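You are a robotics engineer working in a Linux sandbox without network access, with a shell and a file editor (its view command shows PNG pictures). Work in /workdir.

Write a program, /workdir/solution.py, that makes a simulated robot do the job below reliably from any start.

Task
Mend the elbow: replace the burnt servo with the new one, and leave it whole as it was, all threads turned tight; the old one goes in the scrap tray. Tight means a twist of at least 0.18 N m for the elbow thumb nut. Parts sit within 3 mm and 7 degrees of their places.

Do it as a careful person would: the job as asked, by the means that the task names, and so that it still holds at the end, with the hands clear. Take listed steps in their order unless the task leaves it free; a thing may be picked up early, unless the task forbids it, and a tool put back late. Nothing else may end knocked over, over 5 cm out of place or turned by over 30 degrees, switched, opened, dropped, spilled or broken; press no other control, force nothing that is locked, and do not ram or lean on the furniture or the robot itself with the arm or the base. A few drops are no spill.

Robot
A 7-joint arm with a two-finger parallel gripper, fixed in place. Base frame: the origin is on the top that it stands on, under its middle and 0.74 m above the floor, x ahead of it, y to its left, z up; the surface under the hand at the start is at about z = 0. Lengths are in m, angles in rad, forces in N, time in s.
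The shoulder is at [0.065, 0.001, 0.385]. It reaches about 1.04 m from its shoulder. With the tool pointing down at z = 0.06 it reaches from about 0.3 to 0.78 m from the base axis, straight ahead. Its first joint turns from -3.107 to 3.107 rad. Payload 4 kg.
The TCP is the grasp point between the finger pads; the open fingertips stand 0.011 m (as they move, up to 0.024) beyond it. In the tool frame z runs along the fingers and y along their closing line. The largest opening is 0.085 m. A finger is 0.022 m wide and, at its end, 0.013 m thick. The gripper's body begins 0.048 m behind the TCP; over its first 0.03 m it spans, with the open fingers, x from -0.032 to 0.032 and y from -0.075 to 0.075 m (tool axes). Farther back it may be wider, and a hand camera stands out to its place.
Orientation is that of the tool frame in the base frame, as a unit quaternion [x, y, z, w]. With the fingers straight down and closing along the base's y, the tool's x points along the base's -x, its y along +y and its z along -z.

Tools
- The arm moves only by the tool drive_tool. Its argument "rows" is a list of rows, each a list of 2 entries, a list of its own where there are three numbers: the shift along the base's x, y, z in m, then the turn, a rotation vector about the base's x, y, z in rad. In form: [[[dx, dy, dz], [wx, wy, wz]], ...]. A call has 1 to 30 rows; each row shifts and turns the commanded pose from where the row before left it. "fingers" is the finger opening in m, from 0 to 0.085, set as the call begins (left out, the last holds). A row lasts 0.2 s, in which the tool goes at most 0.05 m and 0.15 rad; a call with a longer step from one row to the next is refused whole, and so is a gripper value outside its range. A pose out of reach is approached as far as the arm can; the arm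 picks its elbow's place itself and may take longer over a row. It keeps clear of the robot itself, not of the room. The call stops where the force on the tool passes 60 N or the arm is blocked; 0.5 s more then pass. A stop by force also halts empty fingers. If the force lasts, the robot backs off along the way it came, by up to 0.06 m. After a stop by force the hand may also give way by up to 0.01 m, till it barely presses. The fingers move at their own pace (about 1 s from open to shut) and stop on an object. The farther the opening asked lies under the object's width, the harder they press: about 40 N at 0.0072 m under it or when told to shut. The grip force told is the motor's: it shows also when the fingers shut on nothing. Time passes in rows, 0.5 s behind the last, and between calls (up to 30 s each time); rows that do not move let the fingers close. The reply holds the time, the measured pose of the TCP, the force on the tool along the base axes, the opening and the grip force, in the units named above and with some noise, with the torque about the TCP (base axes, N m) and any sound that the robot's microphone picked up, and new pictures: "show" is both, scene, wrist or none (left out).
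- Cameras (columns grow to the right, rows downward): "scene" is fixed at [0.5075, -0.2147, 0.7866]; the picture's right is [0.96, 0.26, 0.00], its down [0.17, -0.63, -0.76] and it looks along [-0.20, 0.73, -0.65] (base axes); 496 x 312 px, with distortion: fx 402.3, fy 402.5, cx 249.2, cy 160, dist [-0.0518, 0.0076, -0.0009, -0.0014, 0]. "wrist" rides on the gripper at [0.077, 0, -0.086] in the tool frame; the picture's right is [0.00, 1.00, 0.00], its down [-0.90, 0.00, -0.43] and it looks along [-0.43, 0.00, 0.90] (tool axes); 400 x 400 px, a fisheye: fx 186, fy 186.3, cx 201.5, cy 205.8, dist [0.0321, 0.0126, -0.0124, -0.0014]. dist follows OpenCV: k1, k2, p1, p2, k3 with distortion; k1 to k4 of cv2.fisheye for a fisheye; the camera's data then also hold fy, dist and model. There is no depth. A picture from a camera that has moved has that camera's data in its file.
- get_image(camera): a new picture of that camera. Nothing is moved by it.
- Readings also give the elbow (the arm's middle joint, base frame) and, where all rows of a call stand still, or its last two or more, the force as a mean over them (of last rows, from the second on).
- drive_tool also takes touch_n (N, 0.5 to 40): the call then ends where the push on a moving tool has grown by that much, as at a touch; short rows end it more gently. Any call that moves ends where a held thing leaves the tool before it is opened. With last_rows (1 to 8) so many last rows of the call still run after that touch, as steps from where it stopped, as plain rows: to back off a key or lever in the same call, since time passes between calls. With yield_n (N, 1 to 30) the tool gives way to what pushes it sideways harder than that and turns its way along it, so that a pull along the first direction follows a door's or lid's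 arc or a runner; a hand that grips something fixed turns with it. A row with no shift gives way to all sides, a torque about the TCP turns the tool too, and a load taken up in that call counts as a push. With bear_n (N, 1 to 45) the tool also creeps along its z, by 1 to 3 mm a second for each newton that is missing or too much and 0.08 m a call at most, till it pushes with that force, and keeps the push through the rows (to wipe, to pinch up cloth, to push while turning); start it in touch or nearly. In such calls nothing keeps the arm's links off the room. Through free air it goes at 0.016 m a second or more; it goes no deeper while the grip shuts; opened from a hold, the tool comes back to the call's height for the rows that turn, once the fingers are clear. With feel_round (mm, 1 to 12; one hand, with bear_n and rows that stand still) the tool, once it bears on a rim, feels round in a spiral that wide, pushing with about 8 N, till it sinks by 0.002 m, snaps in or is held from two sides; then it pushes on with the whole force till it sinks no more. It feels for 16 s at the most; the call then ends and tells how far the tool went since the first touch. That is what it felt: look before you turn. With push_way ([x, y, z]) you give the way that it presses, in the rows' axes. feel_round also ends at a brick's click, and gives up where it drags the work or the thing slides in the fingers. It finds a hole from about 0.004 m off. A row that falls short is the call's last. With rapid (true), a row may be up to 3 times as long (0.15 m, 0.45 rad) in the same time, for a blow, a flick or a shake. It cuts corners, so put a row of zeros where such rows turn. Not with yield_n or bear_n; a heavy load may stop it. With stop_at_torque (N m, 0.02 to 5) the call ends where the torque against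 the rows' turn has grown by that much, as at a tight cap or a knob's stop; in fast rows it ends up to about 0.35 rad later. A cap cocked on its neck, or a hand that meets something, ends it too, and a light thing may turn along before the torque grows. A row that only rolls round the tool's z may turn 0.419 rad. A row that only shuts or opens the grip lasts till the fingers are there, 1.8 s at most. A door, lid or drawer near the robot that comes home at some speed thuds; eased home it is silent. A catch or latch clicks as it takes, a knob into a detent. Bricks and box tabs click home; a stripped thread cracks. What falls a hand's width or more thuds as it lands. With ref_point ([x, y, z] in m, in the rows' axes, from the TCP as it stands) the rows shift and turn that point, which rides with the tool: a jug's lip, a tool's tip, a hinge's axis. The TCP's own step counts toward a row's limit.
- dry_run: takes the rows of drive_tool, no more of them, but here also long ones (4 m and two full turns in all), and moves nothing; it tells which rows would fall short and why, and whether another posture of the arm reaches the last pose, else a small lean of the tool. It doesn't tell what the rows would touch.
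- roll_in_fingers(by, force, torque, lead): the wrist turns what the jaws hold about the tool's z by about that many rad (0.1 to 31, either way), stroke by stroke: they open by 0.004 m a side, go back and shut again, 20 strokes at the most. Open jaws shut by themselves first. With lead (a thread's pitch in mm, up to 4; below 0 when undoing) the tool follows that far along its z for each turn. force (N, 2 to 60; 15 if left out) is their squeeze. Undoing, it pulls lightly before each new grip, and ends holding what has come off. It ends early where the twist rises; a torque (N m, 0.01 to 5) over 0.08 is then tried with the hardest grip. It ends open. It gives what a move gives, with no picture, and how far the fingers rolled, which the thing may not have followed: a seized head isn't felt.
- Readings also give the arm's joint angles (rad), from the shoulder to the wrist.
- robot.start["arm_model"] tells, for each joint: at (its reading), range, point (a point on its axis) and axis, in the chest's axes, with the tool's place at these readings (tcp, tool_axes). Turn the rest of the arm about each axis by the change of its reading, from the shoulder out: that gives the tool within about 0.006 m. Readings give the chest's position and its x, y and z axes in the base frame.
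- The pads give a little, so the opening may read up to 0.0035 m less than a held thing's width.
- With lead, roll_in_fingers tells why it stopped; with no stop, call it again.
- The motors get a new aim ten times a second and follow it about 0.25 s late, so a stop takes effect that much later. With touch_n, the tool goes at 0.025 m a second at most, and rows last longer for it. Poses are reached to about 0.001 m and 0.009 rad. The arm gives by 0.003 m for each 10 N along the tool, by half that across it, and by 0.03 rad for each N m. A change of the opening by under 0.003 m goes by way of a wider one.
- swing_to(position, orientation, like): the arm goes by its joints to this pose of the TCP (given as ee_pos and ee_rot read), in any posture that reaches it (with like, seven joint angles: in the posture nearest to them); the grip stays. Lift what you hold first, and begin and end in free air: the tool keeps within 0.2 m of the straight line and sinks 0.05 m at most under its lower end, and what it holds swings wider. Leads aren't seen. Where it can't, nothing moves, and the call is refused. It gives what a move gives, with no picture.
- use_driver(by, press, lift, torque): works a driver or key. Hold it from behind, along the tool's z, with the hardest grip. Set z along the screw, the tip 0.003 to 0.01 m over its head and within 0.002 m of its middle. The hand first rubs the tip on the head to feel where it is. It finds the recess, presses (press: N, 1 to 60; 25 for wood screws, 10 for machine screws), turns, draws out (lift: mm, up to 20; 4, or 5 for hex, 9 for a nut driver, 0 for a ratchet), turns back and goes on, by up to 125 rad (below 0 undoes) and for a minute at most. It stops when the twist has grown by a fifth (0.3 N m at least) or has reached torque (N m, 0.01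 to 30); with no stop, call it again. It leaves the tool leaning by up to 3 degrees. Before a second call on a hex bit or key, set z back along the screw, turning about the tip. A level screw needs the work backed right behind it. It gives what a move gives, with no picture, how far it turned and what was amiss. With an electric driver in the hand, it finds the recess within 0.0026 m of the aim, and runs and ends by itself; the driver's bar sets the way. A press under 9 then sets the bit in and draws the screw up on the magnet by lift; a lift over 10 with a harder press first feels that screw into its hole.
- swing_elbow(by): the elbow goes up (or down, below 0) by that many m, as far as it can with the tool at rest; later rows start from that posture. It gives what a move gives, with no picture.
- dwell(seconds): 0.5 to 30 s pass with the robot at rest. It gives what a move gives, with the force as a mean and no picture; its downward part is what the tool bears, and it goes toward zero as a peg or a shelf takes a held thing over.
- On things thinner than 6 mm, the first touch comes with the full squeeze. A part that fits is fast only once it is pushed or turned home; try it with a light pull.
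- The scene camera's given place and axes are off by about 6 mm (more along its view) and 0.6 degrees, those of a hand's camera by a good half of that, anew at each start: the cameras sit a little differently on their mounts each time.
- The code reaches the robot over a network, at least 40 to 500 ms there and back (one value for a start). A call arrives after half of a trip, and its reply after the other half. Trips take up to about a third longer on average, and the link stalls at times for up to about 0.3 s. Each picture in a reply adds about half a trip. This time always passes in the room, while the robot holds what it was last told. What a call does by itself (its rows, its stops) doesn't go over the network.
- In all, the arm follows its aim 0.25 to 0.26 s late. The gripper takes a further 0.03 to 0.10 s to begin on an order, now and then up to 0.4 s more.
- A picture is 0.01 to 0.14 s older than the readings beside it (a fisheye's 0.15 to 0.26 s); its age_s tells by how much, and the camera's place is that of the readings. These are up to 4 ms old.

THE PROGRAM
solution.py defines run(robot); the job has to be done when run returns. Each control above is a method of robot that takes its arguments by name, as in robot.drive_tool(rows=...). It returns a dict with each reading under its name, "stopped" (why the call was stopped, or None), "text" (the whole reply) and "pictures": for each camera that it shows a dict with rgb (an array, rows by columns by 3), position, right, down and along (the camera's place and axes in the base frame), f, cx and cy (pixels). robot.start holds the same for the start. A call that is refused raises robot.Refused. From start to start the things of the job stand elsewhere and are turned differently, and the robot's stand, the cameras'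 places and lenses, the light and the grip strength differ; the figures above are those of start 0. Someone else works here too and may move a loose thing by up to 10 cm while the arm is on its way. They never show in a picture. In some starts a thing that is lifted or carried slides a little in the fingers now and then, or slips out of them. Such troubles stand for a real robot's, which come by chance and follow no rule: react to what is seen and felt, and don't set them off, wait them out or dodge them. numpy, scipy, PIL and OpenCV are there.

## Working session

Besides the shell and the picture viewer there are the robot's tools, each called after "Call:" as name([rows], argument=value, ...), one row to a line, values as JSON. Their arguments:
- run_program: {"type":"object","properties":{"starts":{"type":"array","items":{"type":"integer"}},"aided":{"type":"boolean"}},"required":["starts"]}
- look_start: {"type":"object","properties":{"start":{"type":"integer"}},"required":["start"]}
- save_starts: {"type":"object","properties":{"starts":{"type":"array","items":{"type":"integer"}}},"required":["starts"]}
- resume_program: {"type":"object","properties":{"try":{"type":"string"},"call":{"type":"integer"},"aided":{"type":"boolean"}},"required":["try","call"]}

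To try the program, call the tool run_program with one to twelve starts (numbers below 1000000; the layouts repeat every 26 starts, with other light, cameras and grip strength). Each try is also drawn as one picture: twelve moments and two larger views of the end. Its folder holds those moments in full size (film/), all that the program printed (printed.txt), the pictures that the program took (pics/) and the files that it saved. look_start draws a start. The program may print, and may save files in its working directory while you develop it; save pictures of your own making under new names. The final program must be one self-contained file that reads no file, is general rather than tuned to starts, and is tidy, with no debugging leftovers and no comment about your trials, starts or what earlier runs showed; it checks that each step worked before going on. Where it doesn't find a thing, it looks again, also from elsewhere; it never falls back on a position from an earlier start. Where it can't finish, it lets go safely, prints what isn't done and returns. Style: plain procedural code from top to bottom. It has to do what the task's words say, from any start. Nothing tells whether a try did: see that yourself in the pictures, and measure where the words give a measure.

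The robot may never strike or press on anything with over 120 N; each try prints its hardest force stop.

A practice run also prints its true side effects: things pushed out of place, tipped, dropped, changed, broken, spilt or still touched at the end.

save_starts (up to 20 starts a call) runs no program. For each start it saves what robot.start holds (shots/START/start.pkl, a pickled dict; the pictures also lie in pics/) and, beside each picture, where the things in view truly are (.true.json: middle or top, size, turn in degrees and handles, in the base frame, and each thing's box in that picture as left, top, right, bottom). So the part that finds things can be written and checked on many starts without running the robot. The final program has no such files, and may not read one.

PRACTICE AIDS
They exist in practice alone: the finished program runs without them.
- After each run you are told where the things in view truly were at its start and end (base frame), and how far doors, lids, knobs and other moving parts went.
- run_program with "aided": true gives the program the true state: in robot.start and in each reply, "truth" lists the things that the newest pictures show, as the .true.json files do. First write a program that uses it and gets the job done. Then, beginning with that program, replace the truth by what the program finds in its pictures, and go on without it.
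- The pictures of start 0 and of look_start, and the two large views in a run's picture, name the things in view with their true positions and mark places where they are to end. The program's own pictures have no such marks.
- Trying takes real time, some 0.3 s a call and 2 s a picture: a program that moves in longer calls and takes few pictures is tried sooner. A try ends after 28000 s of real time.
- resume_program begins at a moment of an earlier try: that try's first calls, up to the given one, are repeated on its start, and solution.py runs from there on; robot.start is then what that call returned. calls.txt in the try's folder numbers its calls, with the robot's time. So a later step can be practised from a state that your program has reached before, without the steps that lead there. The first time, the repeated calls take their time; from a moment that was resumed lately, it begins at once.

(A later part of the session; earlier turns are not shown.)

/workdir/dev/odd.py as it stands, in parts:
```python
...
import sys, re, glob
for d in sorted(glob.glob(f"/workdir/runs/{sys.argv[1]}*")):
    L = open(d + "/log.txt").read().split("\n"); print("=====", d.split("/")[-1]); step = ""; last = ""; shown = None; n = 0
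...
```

```bash
cd /workdir && show(){ awk -v a="#$2 " -v b="#$3 " 'index($0,a){p=1} p{print} index($0,b){exit}' runs/$1/log.txt | cut -c1-${4:-230}; }; show 018_start0 218 312 170
```

```text
    #218 t780 drive 1 {'show': 'wrist'} (210.7 -49.6 85.6 y-90.1 t0.3) F [0.4, -1.2, -0.2] w42.7 q7 1.24 el 0.56  
    < confirm forearm True (211.0 -49.3 0.0 y89.9 t0.0) TRUE (210.1 -49.5 -0.0 y90.1 t0.0) tilt 0 shares [0.93]
    #219 t781 drive 1  (211.3 -49.7 60.7 y-90.1 t0.5) F [0.2, 0.0, -1.3] w42.7 q7 1.23 el 0.54  
    #220 t783 drive 9 {'touch_n': 4} (211.9 -50.1 24.5 y-90.1 t0.5) F [0.2, -0.4, -0.3] w42.7 q7 1.23 el 0.51  
    #221 t784 drive 1 {'show': 'wrist'} (211.7 -50.1 24.4 y-90.1 t0.3) F [-0.6, -0.1, -0.1] w42.7 q7 1.23 el 0.51  
    < confirm forearm True (211.2 -49.5 0.0 y89.9 t0.0) TRUE (210.1 -49.5 -0.0 y90.1 t0.0) tilt 0 shares [0.85]
    < confirm forearm True (211.1 -49.4 0.0 y89.9 t0.0) TRUE (210.1 -49.5 -0.0 y90.1 t0.0) tilt 0 shares [0.89]
    #222 t786 drive 1 {'fingers': 0} (211.8 -50.2 24.6 y-90.1 t0.3) F [-0.5, -0.2, 1.7] w26.1 q7 1.23 el 0.51  mean force: [-0.17, -0.23, 0.16]
    #223 t786 drive 1 {'show': 'wrist'} (211.8 -50.2 24.6 y-90.1 t0.3) F [-0.5, 0.4, 0.1] w26.1 q7 1.23 el 0.51  
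    #224 t788 drive 6 {'touch_n': 15} (211.9 -50.3 41.4 y-90.1 t0.3) F [-0.8, -0.9, -0.3] w26.1 q7 1.23 el 0.52  
  < pick_up True grip [ 0.8  1.2 24.5] [-0.1  0.1] (213.2 -49.6 16.9 y89.9 t0.2)  shares [0.89] 0.86
  > insert forearm
    #225 t790 drive 3  (212.9 -50.9 135.1 y-90.1 t0.3) F [-0.1, -0.8, -0.6] w26.1 q7 1.25 el 0.58  
    #226 t793 drive 13  (48.0 2.3 136.3 y-179.7 t0.1) F [0.5, 0.2, -1.1] w26.1 q7 -0.26 el 0.69  
    #227 t794 drive 1 {'touch_n': 4} (49.1 1.2 116.3 y-179.6 t0.2) F [-0.2, 0.0, 0.0] w26.1 q7 -0.26 el 0.68  
    #228 t795 drive 1 {'show': 'wrist'} (49.1 1.4 116.1 y-179.6 t0.2) F [-0.3, 0.1, -0.8] w26.1 q7 -0.26 el 0.68  
    < watch True grip [ 0.9  0.1 25.7] [-0.2 -0. ] (49.9 1.3 90.4 y0.5 t0.1) TRUE (50.1 1.3 91.0 y0.1 t0.0) tilt 0 shares [0.7] 0.84
    #229 t797 drive 2 {'touch_n': 4} (49.4 -0.2 111.8 y-179.6 t0.2) F [-0.5, 0.2, -0.1] w26.1 q7 -0.25 el 0.68  
    #230 t798 drive 2 {'touch_n': 4} (49.6 -0.2 108.6 y-179.6 t0.2) F [-0.1, 0.4, -0.9] w26.1 q7 -0.25 el 0.67  
    #231 t801 drive 17 {'touch_n': 4} (48.9 0.2 103.7 y179.9 t0.4) F [0.1, 0.2, 0.2] w26.1 q7 -0.26 el 0.67 STOP stopped in row 10: the force on the tool changed by as mu
    #232 t804 drive 13 {'touch_n': 8} (48.9 0.2 100.5 y-179.9 t0.4) F [-0.3, -0.8, 1.3] w26.1 q7 -0.26 el 0.67 STOP stopped in row 11: the force on the tool changed by as
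    #233 t805 drive 6 {'touch_n': 15} (49.5 0.7 117.7 y-179.8 t0.2) F [-0.7, 0.4, -0.2] w26.1 q7 -0.26 el 0.68  
    #234 t806 drive 1 {'show': 'wrist'} (49.6 0.4 117.8 y-179.9 t0.2) F [-0.4, -0.3, -1.2] w26.1 q7 -0.26 el 0.68  
    < watch True grip [ 0.4  0.1 25.4] [ 2.8 -0.2] (49.9 0.3 92.4 y0.2 t2.9) TRUE (50.8 0.6 92.0 y0.1 t0.0) tilt 3 shares [0.75] 0.84
    #235 t808 drive 2 {'touch_n': 4} (49.0 -0.2 112.8 y-179.8 t3.3) F [0.0, -0.2, -1.0] w26.1 q7 -0.27 el 0.68  
    #236 t809 drive 2 {'touch_n': 4} (49.4 -0.4 108.1 y-179.9 t3.2) F [0.3, -0.8, -0.9] w26.1 q7 -0.27 el 0.68  
    #237 t811 drive 17 {'touch_n': 4} (49.6 0.2 103.7 y-179.9 t3.2) F [0.1, -0.2, 1.6] w26.1 q7 -0.27 el 0.68 STOP stopped in row 8: the force on the tool changed by as m
    #238 t814 drive 13 {'touch_n': 8} (49.9 0.5 99.4 y179.8 t2.3) F [-0.7, -0.2, 1.2] w26.1 q7 -0.27 el 0.67 STOP stopped in row 11: the force on the tool changed by as m
    #239 t816 drive 7 {'touch_n': 15} (50.6 -0.1 118.8 y179.9 t2.8) F [0.4, 0.5, -0.4] w26.1 q7 -0.27 el 0.68  
    #240 t817 drive 1 {'show': 'wrist'} (50.4 -0.1 118.4 y179.9 t2.7) F [0.4, -0.7, -1.1] w26.1 q7 -0.27 el 0.68  
    < watch True grip [-0.2 -0.2 25.2] [ 6.1 -0.2] (51.3 0.0 93.2 y-0.1 t3.5) TRUE (52.9 -0.1 93.0 y0.1 t0.0) tilt 3 shares [0.73] 0.81
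    #241 t819 drive 3 {'touch_n': 4} (45.6 0.4 111.8 y-179.7 t6.4) F [-0.1, 0.4, -0.5] w26.1 q7 -0.29 el 0.69  
    #242 t820 drive 2 {'touch_n': 4} (45.8 -0.6 108.3 y-179.8 t6.5) F [0.4, 0.6, -0.5] w26.1 q7 -0.29 el 0.69  
    #243 t822 drive 18 {'touch_n': 4} (46.3 -0.5 103.2 y-179.7 t6.7) F [0.3, -0.1, 1.2] w26.1 q7 -0.29 el 0.68 STOP stopped in row 8: the force on the tool changed by as 
    #244 t825 drive 13 {'touch_n': 8} (46.5 -0.7 100.4 y180.0 t5.9) F [0.1, 0.7, -1.0] w26.1 q7 -0.29 el 0.68 STOP stopped in row 9: the force on the tool changed by as m
    #245 t827 drive 6 {'touch_n': 15} (46.0 -0.5 117.8 y180.0 t6.4) F [-0.5, 0.4, -0.3] w26.1 q7 -0.29 el 0.69  
    #246 t827 drive 1 {'show': 'wrist'} (46.0 -0.5 117.5 y180.0 t6.4) F [0.4, -0.4, -0.1] w26.1 q7 -0.29 el 0.69  
    < watch True grip [-0.5  0.2 24.7] [ 8.4 -0.2] (48.3 -0.7 93.0 y-0.0 t2.0) TRUE (49.4 -0.8 93.0 y0.1 t0.0) tilt 2 shares [0.74] 0.81
    #247 t830 drive 2 {'touch_n': 4} (46.4 -1.0 112.3 y179.9 t8.9) F [-0.8, 0.5, -0.4] w26.1 q7 -0.31 el 0.69  
    #248 t830 drive 2 {'touch_n': 4} (46.8 -0.8 107.2 y179.9 t8.9) F [0.0, -0.5, -0.4] w26.1 q7 -0.31 el 0.69  
    #249 t833 drive 17 {'touch_n': 4} (47.0 -1.4 102.7 y179.9 t8.8) F [0.3, 0.5, 0.0] w26.1 q7 -0.31 el 0.69 STOP stopped in row 9: the force on the tool changed by as mu
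    #250 t835 drive 13 {'touch_n': 8} (47.2 -1.3 101.0 y-180.0 t8.1) F [-0.7, 0.5, 1.0] w26.1 q7 -0.30 el 0.68 STOP stopped in row 8: the force on the tool changed by as 
    #251 t837 drive 6 {'touch_n': 15} (46.0 -0.6 116.5 y-179.9 t8.9) F [-0.2, -0.4, -0.1] w26.1 q7 -0.30 el 0.70  
    #252 t838 drive 1 {'show': 'wrist'} (46.3 -0.7 116.5 y-179.9 t8.9) F [0.1, 0.4, -0.4] w26.1 q7 -0.30 el 0.70  
    < watch True grip [-0.6  0.4 24.7] [ 9.6 -0.2] (49.5 -0.9 92.0 y0.0 t0.8) TRUE (50.8 -0.8 93.0 y0.1 t0.0) tilt 1 shares [0.7] 0.8
    #253 t840 drive 2 {'touch_n': 4} (46.2 1.5 111.8 y-179.9 t10.3) F [-0.2, -0.2, -1.0] w26.1 q7 -0.31 el 0.70  
    #254 t840 drive 2 {'touch_n': 4} (45.9 1.5 107.7 y-179.9 t10.2) F [-0.2, -0.2, -0.5] w26.1 q7 -0.31 el 0.69  
    #255 t843 drive 18 {'touch_n': 4} (46.5 1.1 102.6 y-179.9 t10.0) F [-0.3, 0.6, 1.1] w26.1 q7 -0.31 el 0.69 STOP stopped in row 8: the force on the tool changed by as 
    #256 t845 drive 13 {'touch_n': 8} (46.9 0.8 100.5 y-180.0 t9.4) F [0.7, -1.5, 0.4] w26.1 q7 -0.32 el 0.69 STOP stopped in row 9: the force on the tool changed by as m
    #257 t847 drive 6 {'touch_n': 15} (46.4 0.9 116.8 y-179.9 t9.7) F [0.6, -0.7, -0.2] w26.1 q7 -0.31 el 0.70  
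  < insert False (50.0 0.5 92.4 y-0.0 t0.1)
  > put_down forearm
    < free_spot forearm (210.0 -50.0 0.0 y90.0 t0.0)
    #259 t849 drive 1  (44.9 1.2 137.0 y-179.9 t9.8) F [0.4, -0.3, -1.0] w26.1 q7 -0.31 el 0.71  
    #260 t853 drive 14  (209.7 -53.8 137.1 y-90.1 t10.3) F [-0.3, 0.2, 0.7] w26.1 q7 1.34 el 0.56  
    #261 t857 drive 5 {'touch_n': 4} (209.6 -52.8 48.9 y-90.1 t10.2) F [0.3, 0.5, 0.0] w26.1 q7 1.34 el 0.52  
    #262 t858 drive 1 {'show': 'wrist'} (209.5 -52.9 48.9 y-90.1 t10.2) F [-0.7, 0.0, -0.9] w26.1 q7 1.34 el 0.52  
    < watch True grip [-0.6  1.1 23.5] [10.6 -0. ] (210.6 -49.3 25.6 y89.6 t0.5) TRUE (210.1 -48.1 26.0 y90.1 t0.0) tilt 1 shares [0.86] 0.9
    #263 t862 drive 19 {'touch_n': 2.5} (210.0 -53.2 25.6 y-89.7 t10.6) F [0.2, -1.4, 0.5] w26.1 q7 1.36 el 0.50 STOP stopped in row 14: the force on the tool changed by 
    #264 t863 drive 1 {'fingers': 0.043} (209.9 -53.1 25.5 y-89.7 t10.6) F [0.5, 0.2, -0.1] w42.7 q7 1.36 el 0.50  mean force: [-0.33, -0.03, 0.27]
    #265 t865 drive 5  (210.6 -60.9 74.3 y-89.7 t10.6) F [0.8, 0.4, -0.3] w42.7 q7 1.36 el 0.53  
    #266 t866 drive 1 {'show': 'wrist'} (210.7 -60.8 74.0 y-89.7 t10.6) F [0.3, 0.4, -0.1] w42.7 q7 1.36 el 0.53  
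    < confirm forearm True (211.0 -49.0 -0.0 y90.2 t0.0) TRUE (209.4 -48.8 -0.0 y90.1 t0.0) tilt 0 shares [0.93]
  > pick_up forearm
    #268 t867 drive 1 {'fingers': 0.043} (210.7 -60.8 74.1 y-89.7 t10.6) F [-0.4, 0.4, -0.6] w42.7 q7 1.36 el 0.53  mean force: [-0.07, -0.11, 0.11]
    #269 t868 drive 1  (210.3 -61.8 86.3 y-89.7 t10.6) F [-0.4, 0.5, 0.1] w42.7 q7 1.36 el 0.54  
    #270 t869 drive 2  (211.4 -50.0 86.3 y-89.8 t0.3) F [0.2, -0.1, 0.5] w42.7 q7 1.22 el 0.55  
    #271 t870 drive 1 {'show': 'wrist'} (210.3 -49.3 86.3 y-89.8 t0.3) F [-0.2, -0.2, -0.3] w42.7 q7 1.22 el 0.55  
    < confirm forearm True (211.0 -49.1 -0.0 y90.2 t0.0) TRUE (209.4 -48.8 -0.0 y90.1 t0.0) tilt 0 shares [0.93]
    #272 t871 drive 1  (210.0 -48.7 61.5 y-89.8 t0.3) F [-0.6, 0.2, -0.7] w42.7 q7 1.22 el 0.53  
    #273 t873 drive 9 {'touch_n': 4} (210.4 -48.9 24.8 y-89.8 t0.3) F [0.0, 0.3, -0.1] w42.7 q7 1.21 el 0.51  
    #274 t874 drive 1 {'show': 'wrist'} (210.2 -48.8 24.6 y-89.8 t0.3) F [0.7, -0.2, 0.2] w42.7 q7 1.21 el 0.51  
    < confirm forearm True (211.1 -49.0 0.0 y90.2 t0.0) TRUE (209.4 -48.8 -0.0 y90.1 t0.0) tilt 0 shares [0.88]
    < confirm forearm True (211.1 -49.0 0.0 y90.2 t0.0) TRUE (209.4 -48.8 -0.0 y90.1 t0.0) tilt 0 shares [0.89]
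    #275 t876 drive 1 {'fingers': 0} (210.3 -48.8 24.8 y-89.8 t0.3) F [0.1, -0.1, -0.7] w25.8 q7 1.21 el 0.51  mean force: [0.27, -0.18, 0.14]
    #276 t877 drive 1 {'show': 'wrist'} (210.3 -48.8 24.8 y-89.8 t0.3) F [-0.2, 1.0, 0.4] w25.8 q7 1.21 el 0.51  
    #277 t879 drive 6 {'touch_n': 15} (210.2 -48.5 41.6 y-89.8 t0.3) F [-0.1, 0.1, -0.3] w25.8 q7 1.21 el 0.52  
  < pick_up True grip [-0.2  1.2 24.7] [ 0.4 -0.1] (211.5 -48.6 16.8 y90.2 t0.2)  shares [0.89] 0.84
  > insert forearm
    #278 t880 drive 3  (209.8 -48.2 135.5 y-89.8 t0.3) F [0.0, -1.0, -1.3] w25.8 q7 1.24 el 0.58  
    #279 t883 drive 13  (50.2 1.1 137.3 y-179.9 t0.5) F [0.3, 0.1, -0.6] w25.8 q7 -0.30 el 0.69  
    #280 t885 drive 2 {'touch_n': 4} (50.5 1.4 116.5 y-179.7 t0.4) F [0.3, 0.3, -0.1] w25.8 q7 -0.30 el 0.68  
    #281 t886 drive 1 {'show': 'wrist'} (50.6 1.3 116.9 y179.8 t0.6) F [0.2, -0.4, -0.8] w25.8 q7 -0.30 el 0.68  
    < watch False grip [-0.4  0.1 28.5] [ 2.2 -0.1] (50.5 1.2 88.4 y-0.4 t1.7) TRUE (51.5 1.3 87.0 y0.1 t0.0) tilt 4 shares [0.66] 0.8
  < insert False (50.5 1.2 88.4 y-0.4 t1.7)
  > put_down forearm
    < free_spot forearm (210.0 -50.0 0.0 y90.0 t0.0)
    #283 t889 drive 1  (49.6 1.2 136.8 y179.8 t0.4) F [-0.1, -0.3, -0.2] w25.8 q7 -0.30 el 0.69  
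    #284 t892 drive 13  (210.5 -50.9 136.2 y-89.9 t2.2) F [-0.1, -0.4, 0.6] w25.8 q7 1.25 el 0.57  
    #285 t896 drive 5 {'touch_n': 4} (210.7 -51.1 53.6 y-89.9 t2.2) F [-0.3, 0.0, -0.9] w25.8 q7 1.24 el 0.53  
    #286 t897 drive 1 {'show': 'wrist'} (210.9 -51.2 53.9 y-89.9 t2.2) F [-0.3, -0.2, -0.1] w25.8 q7 1.24 el 0.53  
    < watch True grip [-0.6  1.1 29.1] [ 3.8 -0.2] (212.0 -50.7 24.8 y90.0 t1.6) TRUE (210.8 -50.2 24.0 y90.1 t0.0) tilt 2 shares [0.88] 0.91
    #287 t901 drive 19 {'touch_n': 2.5} (210.1 -51.3 30.2 y-89.9 t3.5) F [0.4, 0.7, 0.3] w25.8 q7 1.25 el 0.51 STOP stopped in row 14: the force on the tool changed by as
    #288 t902 drive 1 {'fingers': 0.043} (210.1 -51.3 30.2 y-89.9 t3.5) F [0.8, 0.1, -0.1] w42.9 q7 1.25 el 0.51  mean force: [-0.31, 0.05, -0.2]
    #289 t904 drive 5  (209.4 -54.2 80.4 y-89.9 t3.6) F [-0.7, -0.1, -0.3] w42.9 q7 1.27 el 0.54  
    #290 t905 drive 1 {'show': 'wrist'} (209.4 -54.2 79.7 y-89.9 t3.6) F [-1.0, 0.2, -0.5] w42.9 q7 1.27 el 0.54  
    < confirm forearm True (211.1 -49.7 -0.0 y90.0 t0.0) TRUE (210.1 -49.5 -0.0 y90.1 t0.0) tilt 0 shares [0.95]
  > pick_up forearm
    #292 t906 drive 1 {'fingers': 0.043} (209.4 -54.2 79.8 y-89.9 t3.6) F [1.3, -0.3, 1.0] w42.9 q7 1.27 el 0.54  mean force: [0.29, 0.04, -0.29]
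    #293 t907 drive 1  (209.2 -54.2 85.6 y-89.9 t3.6) F [0.4, 0.1, 0.5] w42.9 q7 1.27 el 0.55  
    #294 t908 drive 1  (210.9 -49.8 85.8 y-89.9 t0.4) F [-0.7, -0.5, 0.5] w42.9 q7 1.22 el 0.55  
    #295 t909 drive 1 {'show': 'wrist'} (211.0 -49.7 85.8 y-89.9 t0.4) F [0.2, -0.4, 1.0] w42.9 q7 1.22 el 0.55  
    < confirm forearm True (210.8 -50.0 -0.0 y90.1 t0.0) TRUE (210.1 -49.5 -0.0 y90.1 t0.0) tilt 0 shares [0.93]
    #296 t910 drive 1  (210.8 -50.3 61.8 y-90.1 t0.3) F [1.3, 0.8, 0.4] w42.9 q7 1.22 el 0.53  
    #297 t912 drive 9 {'touch_n': 4} (211.1 -50.2 25.2 y-89.9 t0.1) F [0.7, 1.1, 0.6] w42.9 q7 1.21 el 0.51  
    #298 t913 drive 1 {'show': 'wrist'} (211.1 -50.0 25.7 y-89.9 t0.1) F [-0.2, -0.7, 0.7] w42.9 q7 1.21 el 0.51  
    < confirm forearm True (210.8 -49.7 -0.0 y90.0 t0.0) TRUE (210.1 -49.5 -0.0 y90.1 t0.0) tilt 0 shares [0.87]
    < confirm forearm True (210.8 -49.8 -0.0 y90.0 t0.0) TRUE (210.1 -49.5 -0.0 y90.1 t0.0) tilt 0 shares [0.9]
    #299 t915 drive 1 {'fingers': 0} (211.1 -50.1 25.7 y-89.9 t0.1) F [-1.0, -0.1, 0.6] w26.0 q7 1.21 el 0.51  mean force: [0.09, -0.26, -0.06]
    #300 t916 drive 1 {'show': 'wrist'} (211.1 -50.0 25.7 y-89.9 t0.1) F [0.5, -0.4, 0.0] w26.0 q7 1.21 el 0.51  
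    #301 t918 drive 6 {'touch_n': 15} (211.3 -50.1 42.3 y-89.9 t0.0) F [-0.5, -0.5, -1.9] w26.0 q7 1.21 el 0.52  
  < pick_up True grip [ 0.3  0.9 25.8] [ 0.1 -0.1] (212.2 -49.8 16.5 y90.1 t0.1)  shares [0.9] 0.86
  > insert forearm
    #302 t919 drive 3  (212.5 -50.5 136.6 y-89.9 t0.3) F [-0.8, 0.0, -0.9] w26.0 q7 1.24 el 0.57  
    #303 t922 drive 13  (48.5 1.6 138.6 y179.8 t0.3) F [-0.1, -1.4, -0.4] w26.0 q7 -0.30 el 0.69  
    #304 t924 drive 2 {'touch_n': 4} (49.9 0.8 117.9 y179.9 t0.3) F [0.1, -0.6, -1.5] w26.0 q7 -0.30 el 0.68  
    #305 t925 drive 1 {'show': 'wrist'} (49.8 0.9 117.9 y179.9 t0.4) F [-0.2, -0.4, -0.5] w26.0 q7 -0.30 el 0.68  
    < watch True grip [ 0.6  0.1 26.1] [-0.  -0.2] (50.5 0.9 91.8 y0.1 t0.3) TRUE (50.1 1.3 92.0 y0.1 t0.0) tilt 0 shares [0.8] 0.87
    #306 t927 drive 2 {'touch_n': 4} (50.3 -0.3 112.0 y179.9 t0.4) F [-0.6, 0.1, -0.5] w26.0 q7 -0.29 el 0.67  
    #307 t928 drive 2 {'touch_n': 4} (49.0 0.1 109.3 y-180.0 t0.3) F [0.6, -0.6, -1.0] w26.0 q7 -0.30 el 0.67  
    #308 t930 drive 18 {'touch_n': 4} (49.1 0.1 103.9 y179.9 t0.4) F [0.5, 0.1, 0.5] w26.0 q7 -0.30 el 0.67 STOP stopped in row 9: the force on the tool changed by as muc
    #309 t933 drive 12 {'touch_n': 8} (48.4 -0.2 96.6 y179.9 t0.3) F [1.1, -0.8, 0.2] w26.0 q7 -0.30 el 0.67 STOP stopped in row 12: the force on the tool changed by as m
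  < insert True (49.1 -0.2 70.5 y0.1 t0.2)
  #310 t934 drive 1 {'fingers': 0.043} (48.1 0.4 96.6 y179.4 t0.5) F [-0.1, -0.6, 0.0] w42.8 q7 -0.30 el 0.66  mean force: [0.04, 0.08, 0.03]
  #311 t936 drive 5  (49.9 -0.1 146.1 y179.4 t0.5) F [-0.6, 0.2, -1.0] w42.8 q7 -0.29 el 0.69  
  #312 t937 drive 1 {'show': 'wrist'} (50.1 -0.0 146.3 y179.4 t0.5) F [0.4, 0.5, -0.8] w42.8 q7 -0.29 el 0.70  
```

```bash
cd /workdir && cat > dev/ins.py <<'E'
"""ins.py RUNPREFIX : each insertion try: tool z at the stops, and what was seen afterwards"""
import sys, re, glob
for d in sorted(glob.glob(f"/workdir/runs/{sys.argv[1]}*")):
    L = [l.strip() for l in open(d + "/log.txt")]; print("=====", d.split("/")[-1]); inside = after = False
    for s in L:
        if s.startswith("> insert"): inside = True; out = s[9:19].ljust(11); gz = 0
        elif inside and s.startswith("< watch"): gz = float(s.split("[")[1].split("]")[0].split()[2]); out += " |"
        elif inside and "STOP" in s and "drive" in s:
            p = [float(x) for x in s.split("(")[1].split()[:3]]; out += " %.1f" % (p[2] - gz)
        elif s.startswith("< insert"):
            inside = False
            if "True" in s: after = True; out += " IN " + s[14:s.index(" t")]
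            elif "|" in out: print(out, "FAIL")
        elif after and s.startswith("< confirm"):
            after = False; print(out, " seen", re.sub(r" t\d\.\d|tilt 0|shares", "", s[s.index("(") - 6:]))
E
python3 dev/ins.py 018
```

```text
===== 018_start0
new servo   | 22.1 22.0 IN (-11.0 -0.4 22.0 y0.1  seen  True (-10.9 -0.2 22.4 y0.5) TRUE (-12.7 -0.2 22.0 y0.1)   [0.72]
horn        | 58.3 58.3 IN (0.2 0.7 58.4 y-0.0  seen  True (-0.0 0.1 57.6 y-0.9) TRUE (-0.7 0.5 59.0 y-5.9)   [0.78]
forearm     | 78.0 74.8 | 78.3 74.0 | 78.0 75.2 | 78.0 76.3 | 77.9 75.8 FAIL
forearm     | FAIL
forearm     | 77.8 70.5 IN (49.1 -0.2 70.5 y0.1  seen  True (50.1 -0.1 71.2 y-0.1) TRUE (48.6 -0.1 71.0 y0.1)   [0.88]
bridge      | 103.6 103.5 | 85.1 84.9 IN (0.7 0.5 84.9 y-0.1  seen  True (0.6 0.3 83.6 y-0.2) TRUE (0.0 -0.2 84.0 y0.1)   [0.87]
front nut   | 98.2 98.2 IN (-0.9 -50.1 98.2 y-0.0  seen  True (-0.1 -50.0 94.1 y-0.0) TRUE (-0.6 -50.4 94.5 y157.1)   [0.72]
back nut    | FAIL
back nut    | 100.1 100.1 IN (0.1 50.4 100.2 y-30.0  seen  True (-0.0 49.9 94.0 y-0.0) TRUE (-0.8 50.0 94.5 y125.1)   [0.88]
===== 018_start14
new servo   | 23.2 23.2 IN (-10.9 0.8 23.2 y0.1  seen  True (-11.2 -0.1 21.9 y0.3) TRUE (-10.2 0.1 22.1 y0.1)   [0.78]
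horn        | 59.3 IN (-0.3 0.0 59.2 y-0.5  seen  True (-0.0 0.0 58.5 y-0.2) TRUE (0.8 0.1 59.1 y0.1)   [0.76]
forearm     | 71.5 IN (49.1 -0.1 71.3 y0.3  seen  True (49.5 0.2 70.8 y0.3) TRUE (50.9 0.2 71.0 y0.1)   [0.9]
bridge      | 85.7 85.3 IN (-0.7 0.1 85.3 y0.2  seen  True (-0.2 0.3 85.0 y0.1) TRUE (0.9 1.1 84.1 y0.1)   [0.82]
front nut   | 100.2 100.2 IN (-0.1 -49.4 100.2 y-0.2  seen  True (-0.1 -49.9 93.8 y-0.0) TRUE (1.0 -49.9 94.5 y-20.9)   [0.6]
back nut    | 99.4 99.4 IN (0.2 50.1 99.4 y-0.3  seen  True (-0.1 50.1 93.7 y-0.0) TRUE (0.8 50.1 94.6 y-19.9)   [0.71]
===== 018_start15
new servo   | 21.6 21.5 IN (-10.5 0.1 21.5 y-0.0  seen  True (-11.1 -0.1 21.3 y-0.2) TRUE (-11.3 0.4 22.0 y-0.1)   [0.88]
horn        | 59.6 59.6 IN (-0.1 0.3 59.7 y-0.0  seen  True (0.1 0.2 59.3 y0.3) TRUE (-0.3 1.4 59.0 y0.9)   [0.83]
forearm     | 71.2 71.1 IN (49.8 -0.3 71.1 y-0.1  seen  True (49.9 -0.3 71.0 y-0.2) TRUE (49.7 0.3 71.0 y-0.1)   [0.89]
bridge      | 84.5 84.5 IN (0.6 0.2 84.5 y-0.1  seen  True (0.7 0.0 84.3 y-0.1) TRUE (0.7 0.4 84.0 y-0.1)   [0.86]
front nut   | 100.2 100.2 IN (0.3 -49.9 100.2 y-44.8  seen  True (-0.0 -50.1 94.3 y-0.0) TRUE (-0.4 -49.5 94.6 y-74.1)   [0.93]
back nut    | 100.1 100.1 IN (0.2 50.2 100.1 y-30.0  seen  True (0.1 49.9 94.4 y0.0) TRUE (-0.2 50.5 94.5 y128.9)   [0.87]
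===== 018_start16
new servo   | 22.7 22.7 IN (-11.0 0.0 22.7 y-0.0  seen  True (-11.0 -0.2 21.5 y-0.5) TRUE (-12.0 0.0 22.0 y0.1)   [0.75]
horn        | 59.0 59.0 IN (0.1 0.5 59.0 y0.3  seen  True (0.3 0.1 59.5 y0.1) TRUE (-0.7 0.0 59.0 y0.1)   [0.76]
forearm     | 71.1 71.1 IN (50.2 0.5 71.1 y0.1  seen  True (50.2 0.1 70.5 y-0.1) TRUE (49.4 0.1 71.0 y0.1)   [0.94]
bridge      | 85.2 84.8 IN (0.8 0.3 84.8 y0.1  seen  True (0.5 0.4 85.0 y0.3) TRUE (0.1 0.7 84.0 y0.1)   [0.89]
front nut   | 99.5 99.5 IN (-0.2 -50.0 99.5 y-45.1  seen  True (-0.1 -49.9 94.8 y-0.0) TRUE (-1.3 -50.2 94.5 y114.1)   [0.83]
back nut    | 101.6 100.2 IN (-0.2 50.3 100.2 y0.2  seen  True (-0.3 50.1 94.7 y-0.0) TRUE (-0.7 49.5 94.5 y148.1)   [0.93]
===== 018_start18
new servo   | 21.7 IN (-11.5 0.1 21.7 y-0.2  seen  True (-11.1 -0.1 21.3 y0.3) TRUE (-11.7 0.8 21.9 y0.0)   [0.85]
horn        | 59.4 IN (-1.0 0.2 59.5 y0.2  seen  True (-0.6 0.2 59.3 y-0.4) TRUE (-1.6 1.8 58.9 y0.0)   [0.84]
forearm     | 70.9 IN (49.7 -0.1 70.9 y-0.3  seen  True (49.8 -0.0 71.0 y-0.4) TRUE (49.4 0.8 70.9 y0.0)   [0.91]
bridge      | 84.5 84.2 IN (-0.8 0.2 84.2 y0.2  seen  True (-0.4 0.1 84.3 y-0.0) TRUE (-0.6 0.8 83.9 y0.0)   [0.86]
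front nut   | 101.6 101.6 IN (-1.4 -49.4 101.6 y0.0  seen  True (-0.1 -49.8 94.5 y0.0) TRUE (-0.6 -49.2 94.4 y-40.0)   [0.78]
back nut    | 99.8 102.3 | 100.0 100.0 IN (-0.2 50.4 100.0 y45.0  seen  True (-0.2 50.1 94.4 y-0.0) TRUE (-0.6 50.8 94.4 y19.0)   [0.88]
===== 018_start24
new servo   | 22.1 22.1 IN (-10.3 -0.0 22.1 y0.1  seen  True (-10.8 -0.0 20.8 y0.2) TRUE (-12.0 0.2 22.1 y0.0)   [0.82]
horn        | 66.5 66.5 | 60.0 60.0 IN (-0.6 -1.8 60.0 y0.2  seen  True (-0.5 -0.1 56.9 y0.2) TRUE (-1.0 -0.7 59.1 y-1.0)   [0.76]
forearm     | 71.1 IN (50.8 -1.1 71.0 y0.2  seen  True (50.3 -0.7 70.6 y-0.1) TRUE (50.0 -0.7 71.1 y0.0)   [0.9]
bridge      | 84.9 84.6 IN (-0.7 -0.3 84.6 y0.0  seen  True (-0.6 -0.3 83.6 y0.0) TRUE (-1.0 0.3 84.1 y0.0)   [0.87]
front nut   | 99.7 99.7 IN (-0.1 -49.9 99.7 y0.1  seen  True (-0.1 -49.9 93.0 y-0.0) TRUE (-0.9 -49.7 94.6 y154.0)   [0.7]
back nut    | 100.3 100.3 IN (0.2 50.5 100.2 y-0.1  seen  True (-0.2 50.0 93.9 y-0.0) TRUE (-1.0 50.3 94.6 y140.0)   [0.94]
```

```bash
cd /workdir && ls && ls dev runs | head -100 && cat dev/build.sh
```

```text
dev
pics
runs
shots
solution.py
start0
dev:
all.py
base.py
build.sh
cal0.py
dims.py
dims2.py
extra.py
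ins.py
m6.npy
m6b.npy
mkresume.py
mounts.pkl
odd.py
p1_model.py
p2_see.py
p3_move.py
p4_find.py
p5_job.py
survey.py
tmpview.py
tools.py
vis.py
wrap.py
x1.py
x2.py

runs:
002_start1
004_start6
005_start6
006_start6
007_start6
008_start6
009_start6
010_start6
011_start6
012_start0
012_start14
012_start15
012_start17
012_start2
012_start5
013_start11
013_start13
013_start16
013_start18
013_start21
013_start24
013_start26
013_start8
014_start5
014_start6
015_start6
016_start6
017_start6
018_start0
018_start14
018_start15
018_start16
018_start18
018_start24
#!/bin/bash
# build.sh [dev] [extra.py]
cd /workdir; cat dev/p[0-9]_*.py > solution.py
if [ "$1" = dev ]; then [ -n "$2" ] && cat $2 >> solution.py; cat dev/wrap.py >> solution.py; fi
python3 -c "import ast;ast.parse(open('solution.py').read())" && wc -l solution.py
```

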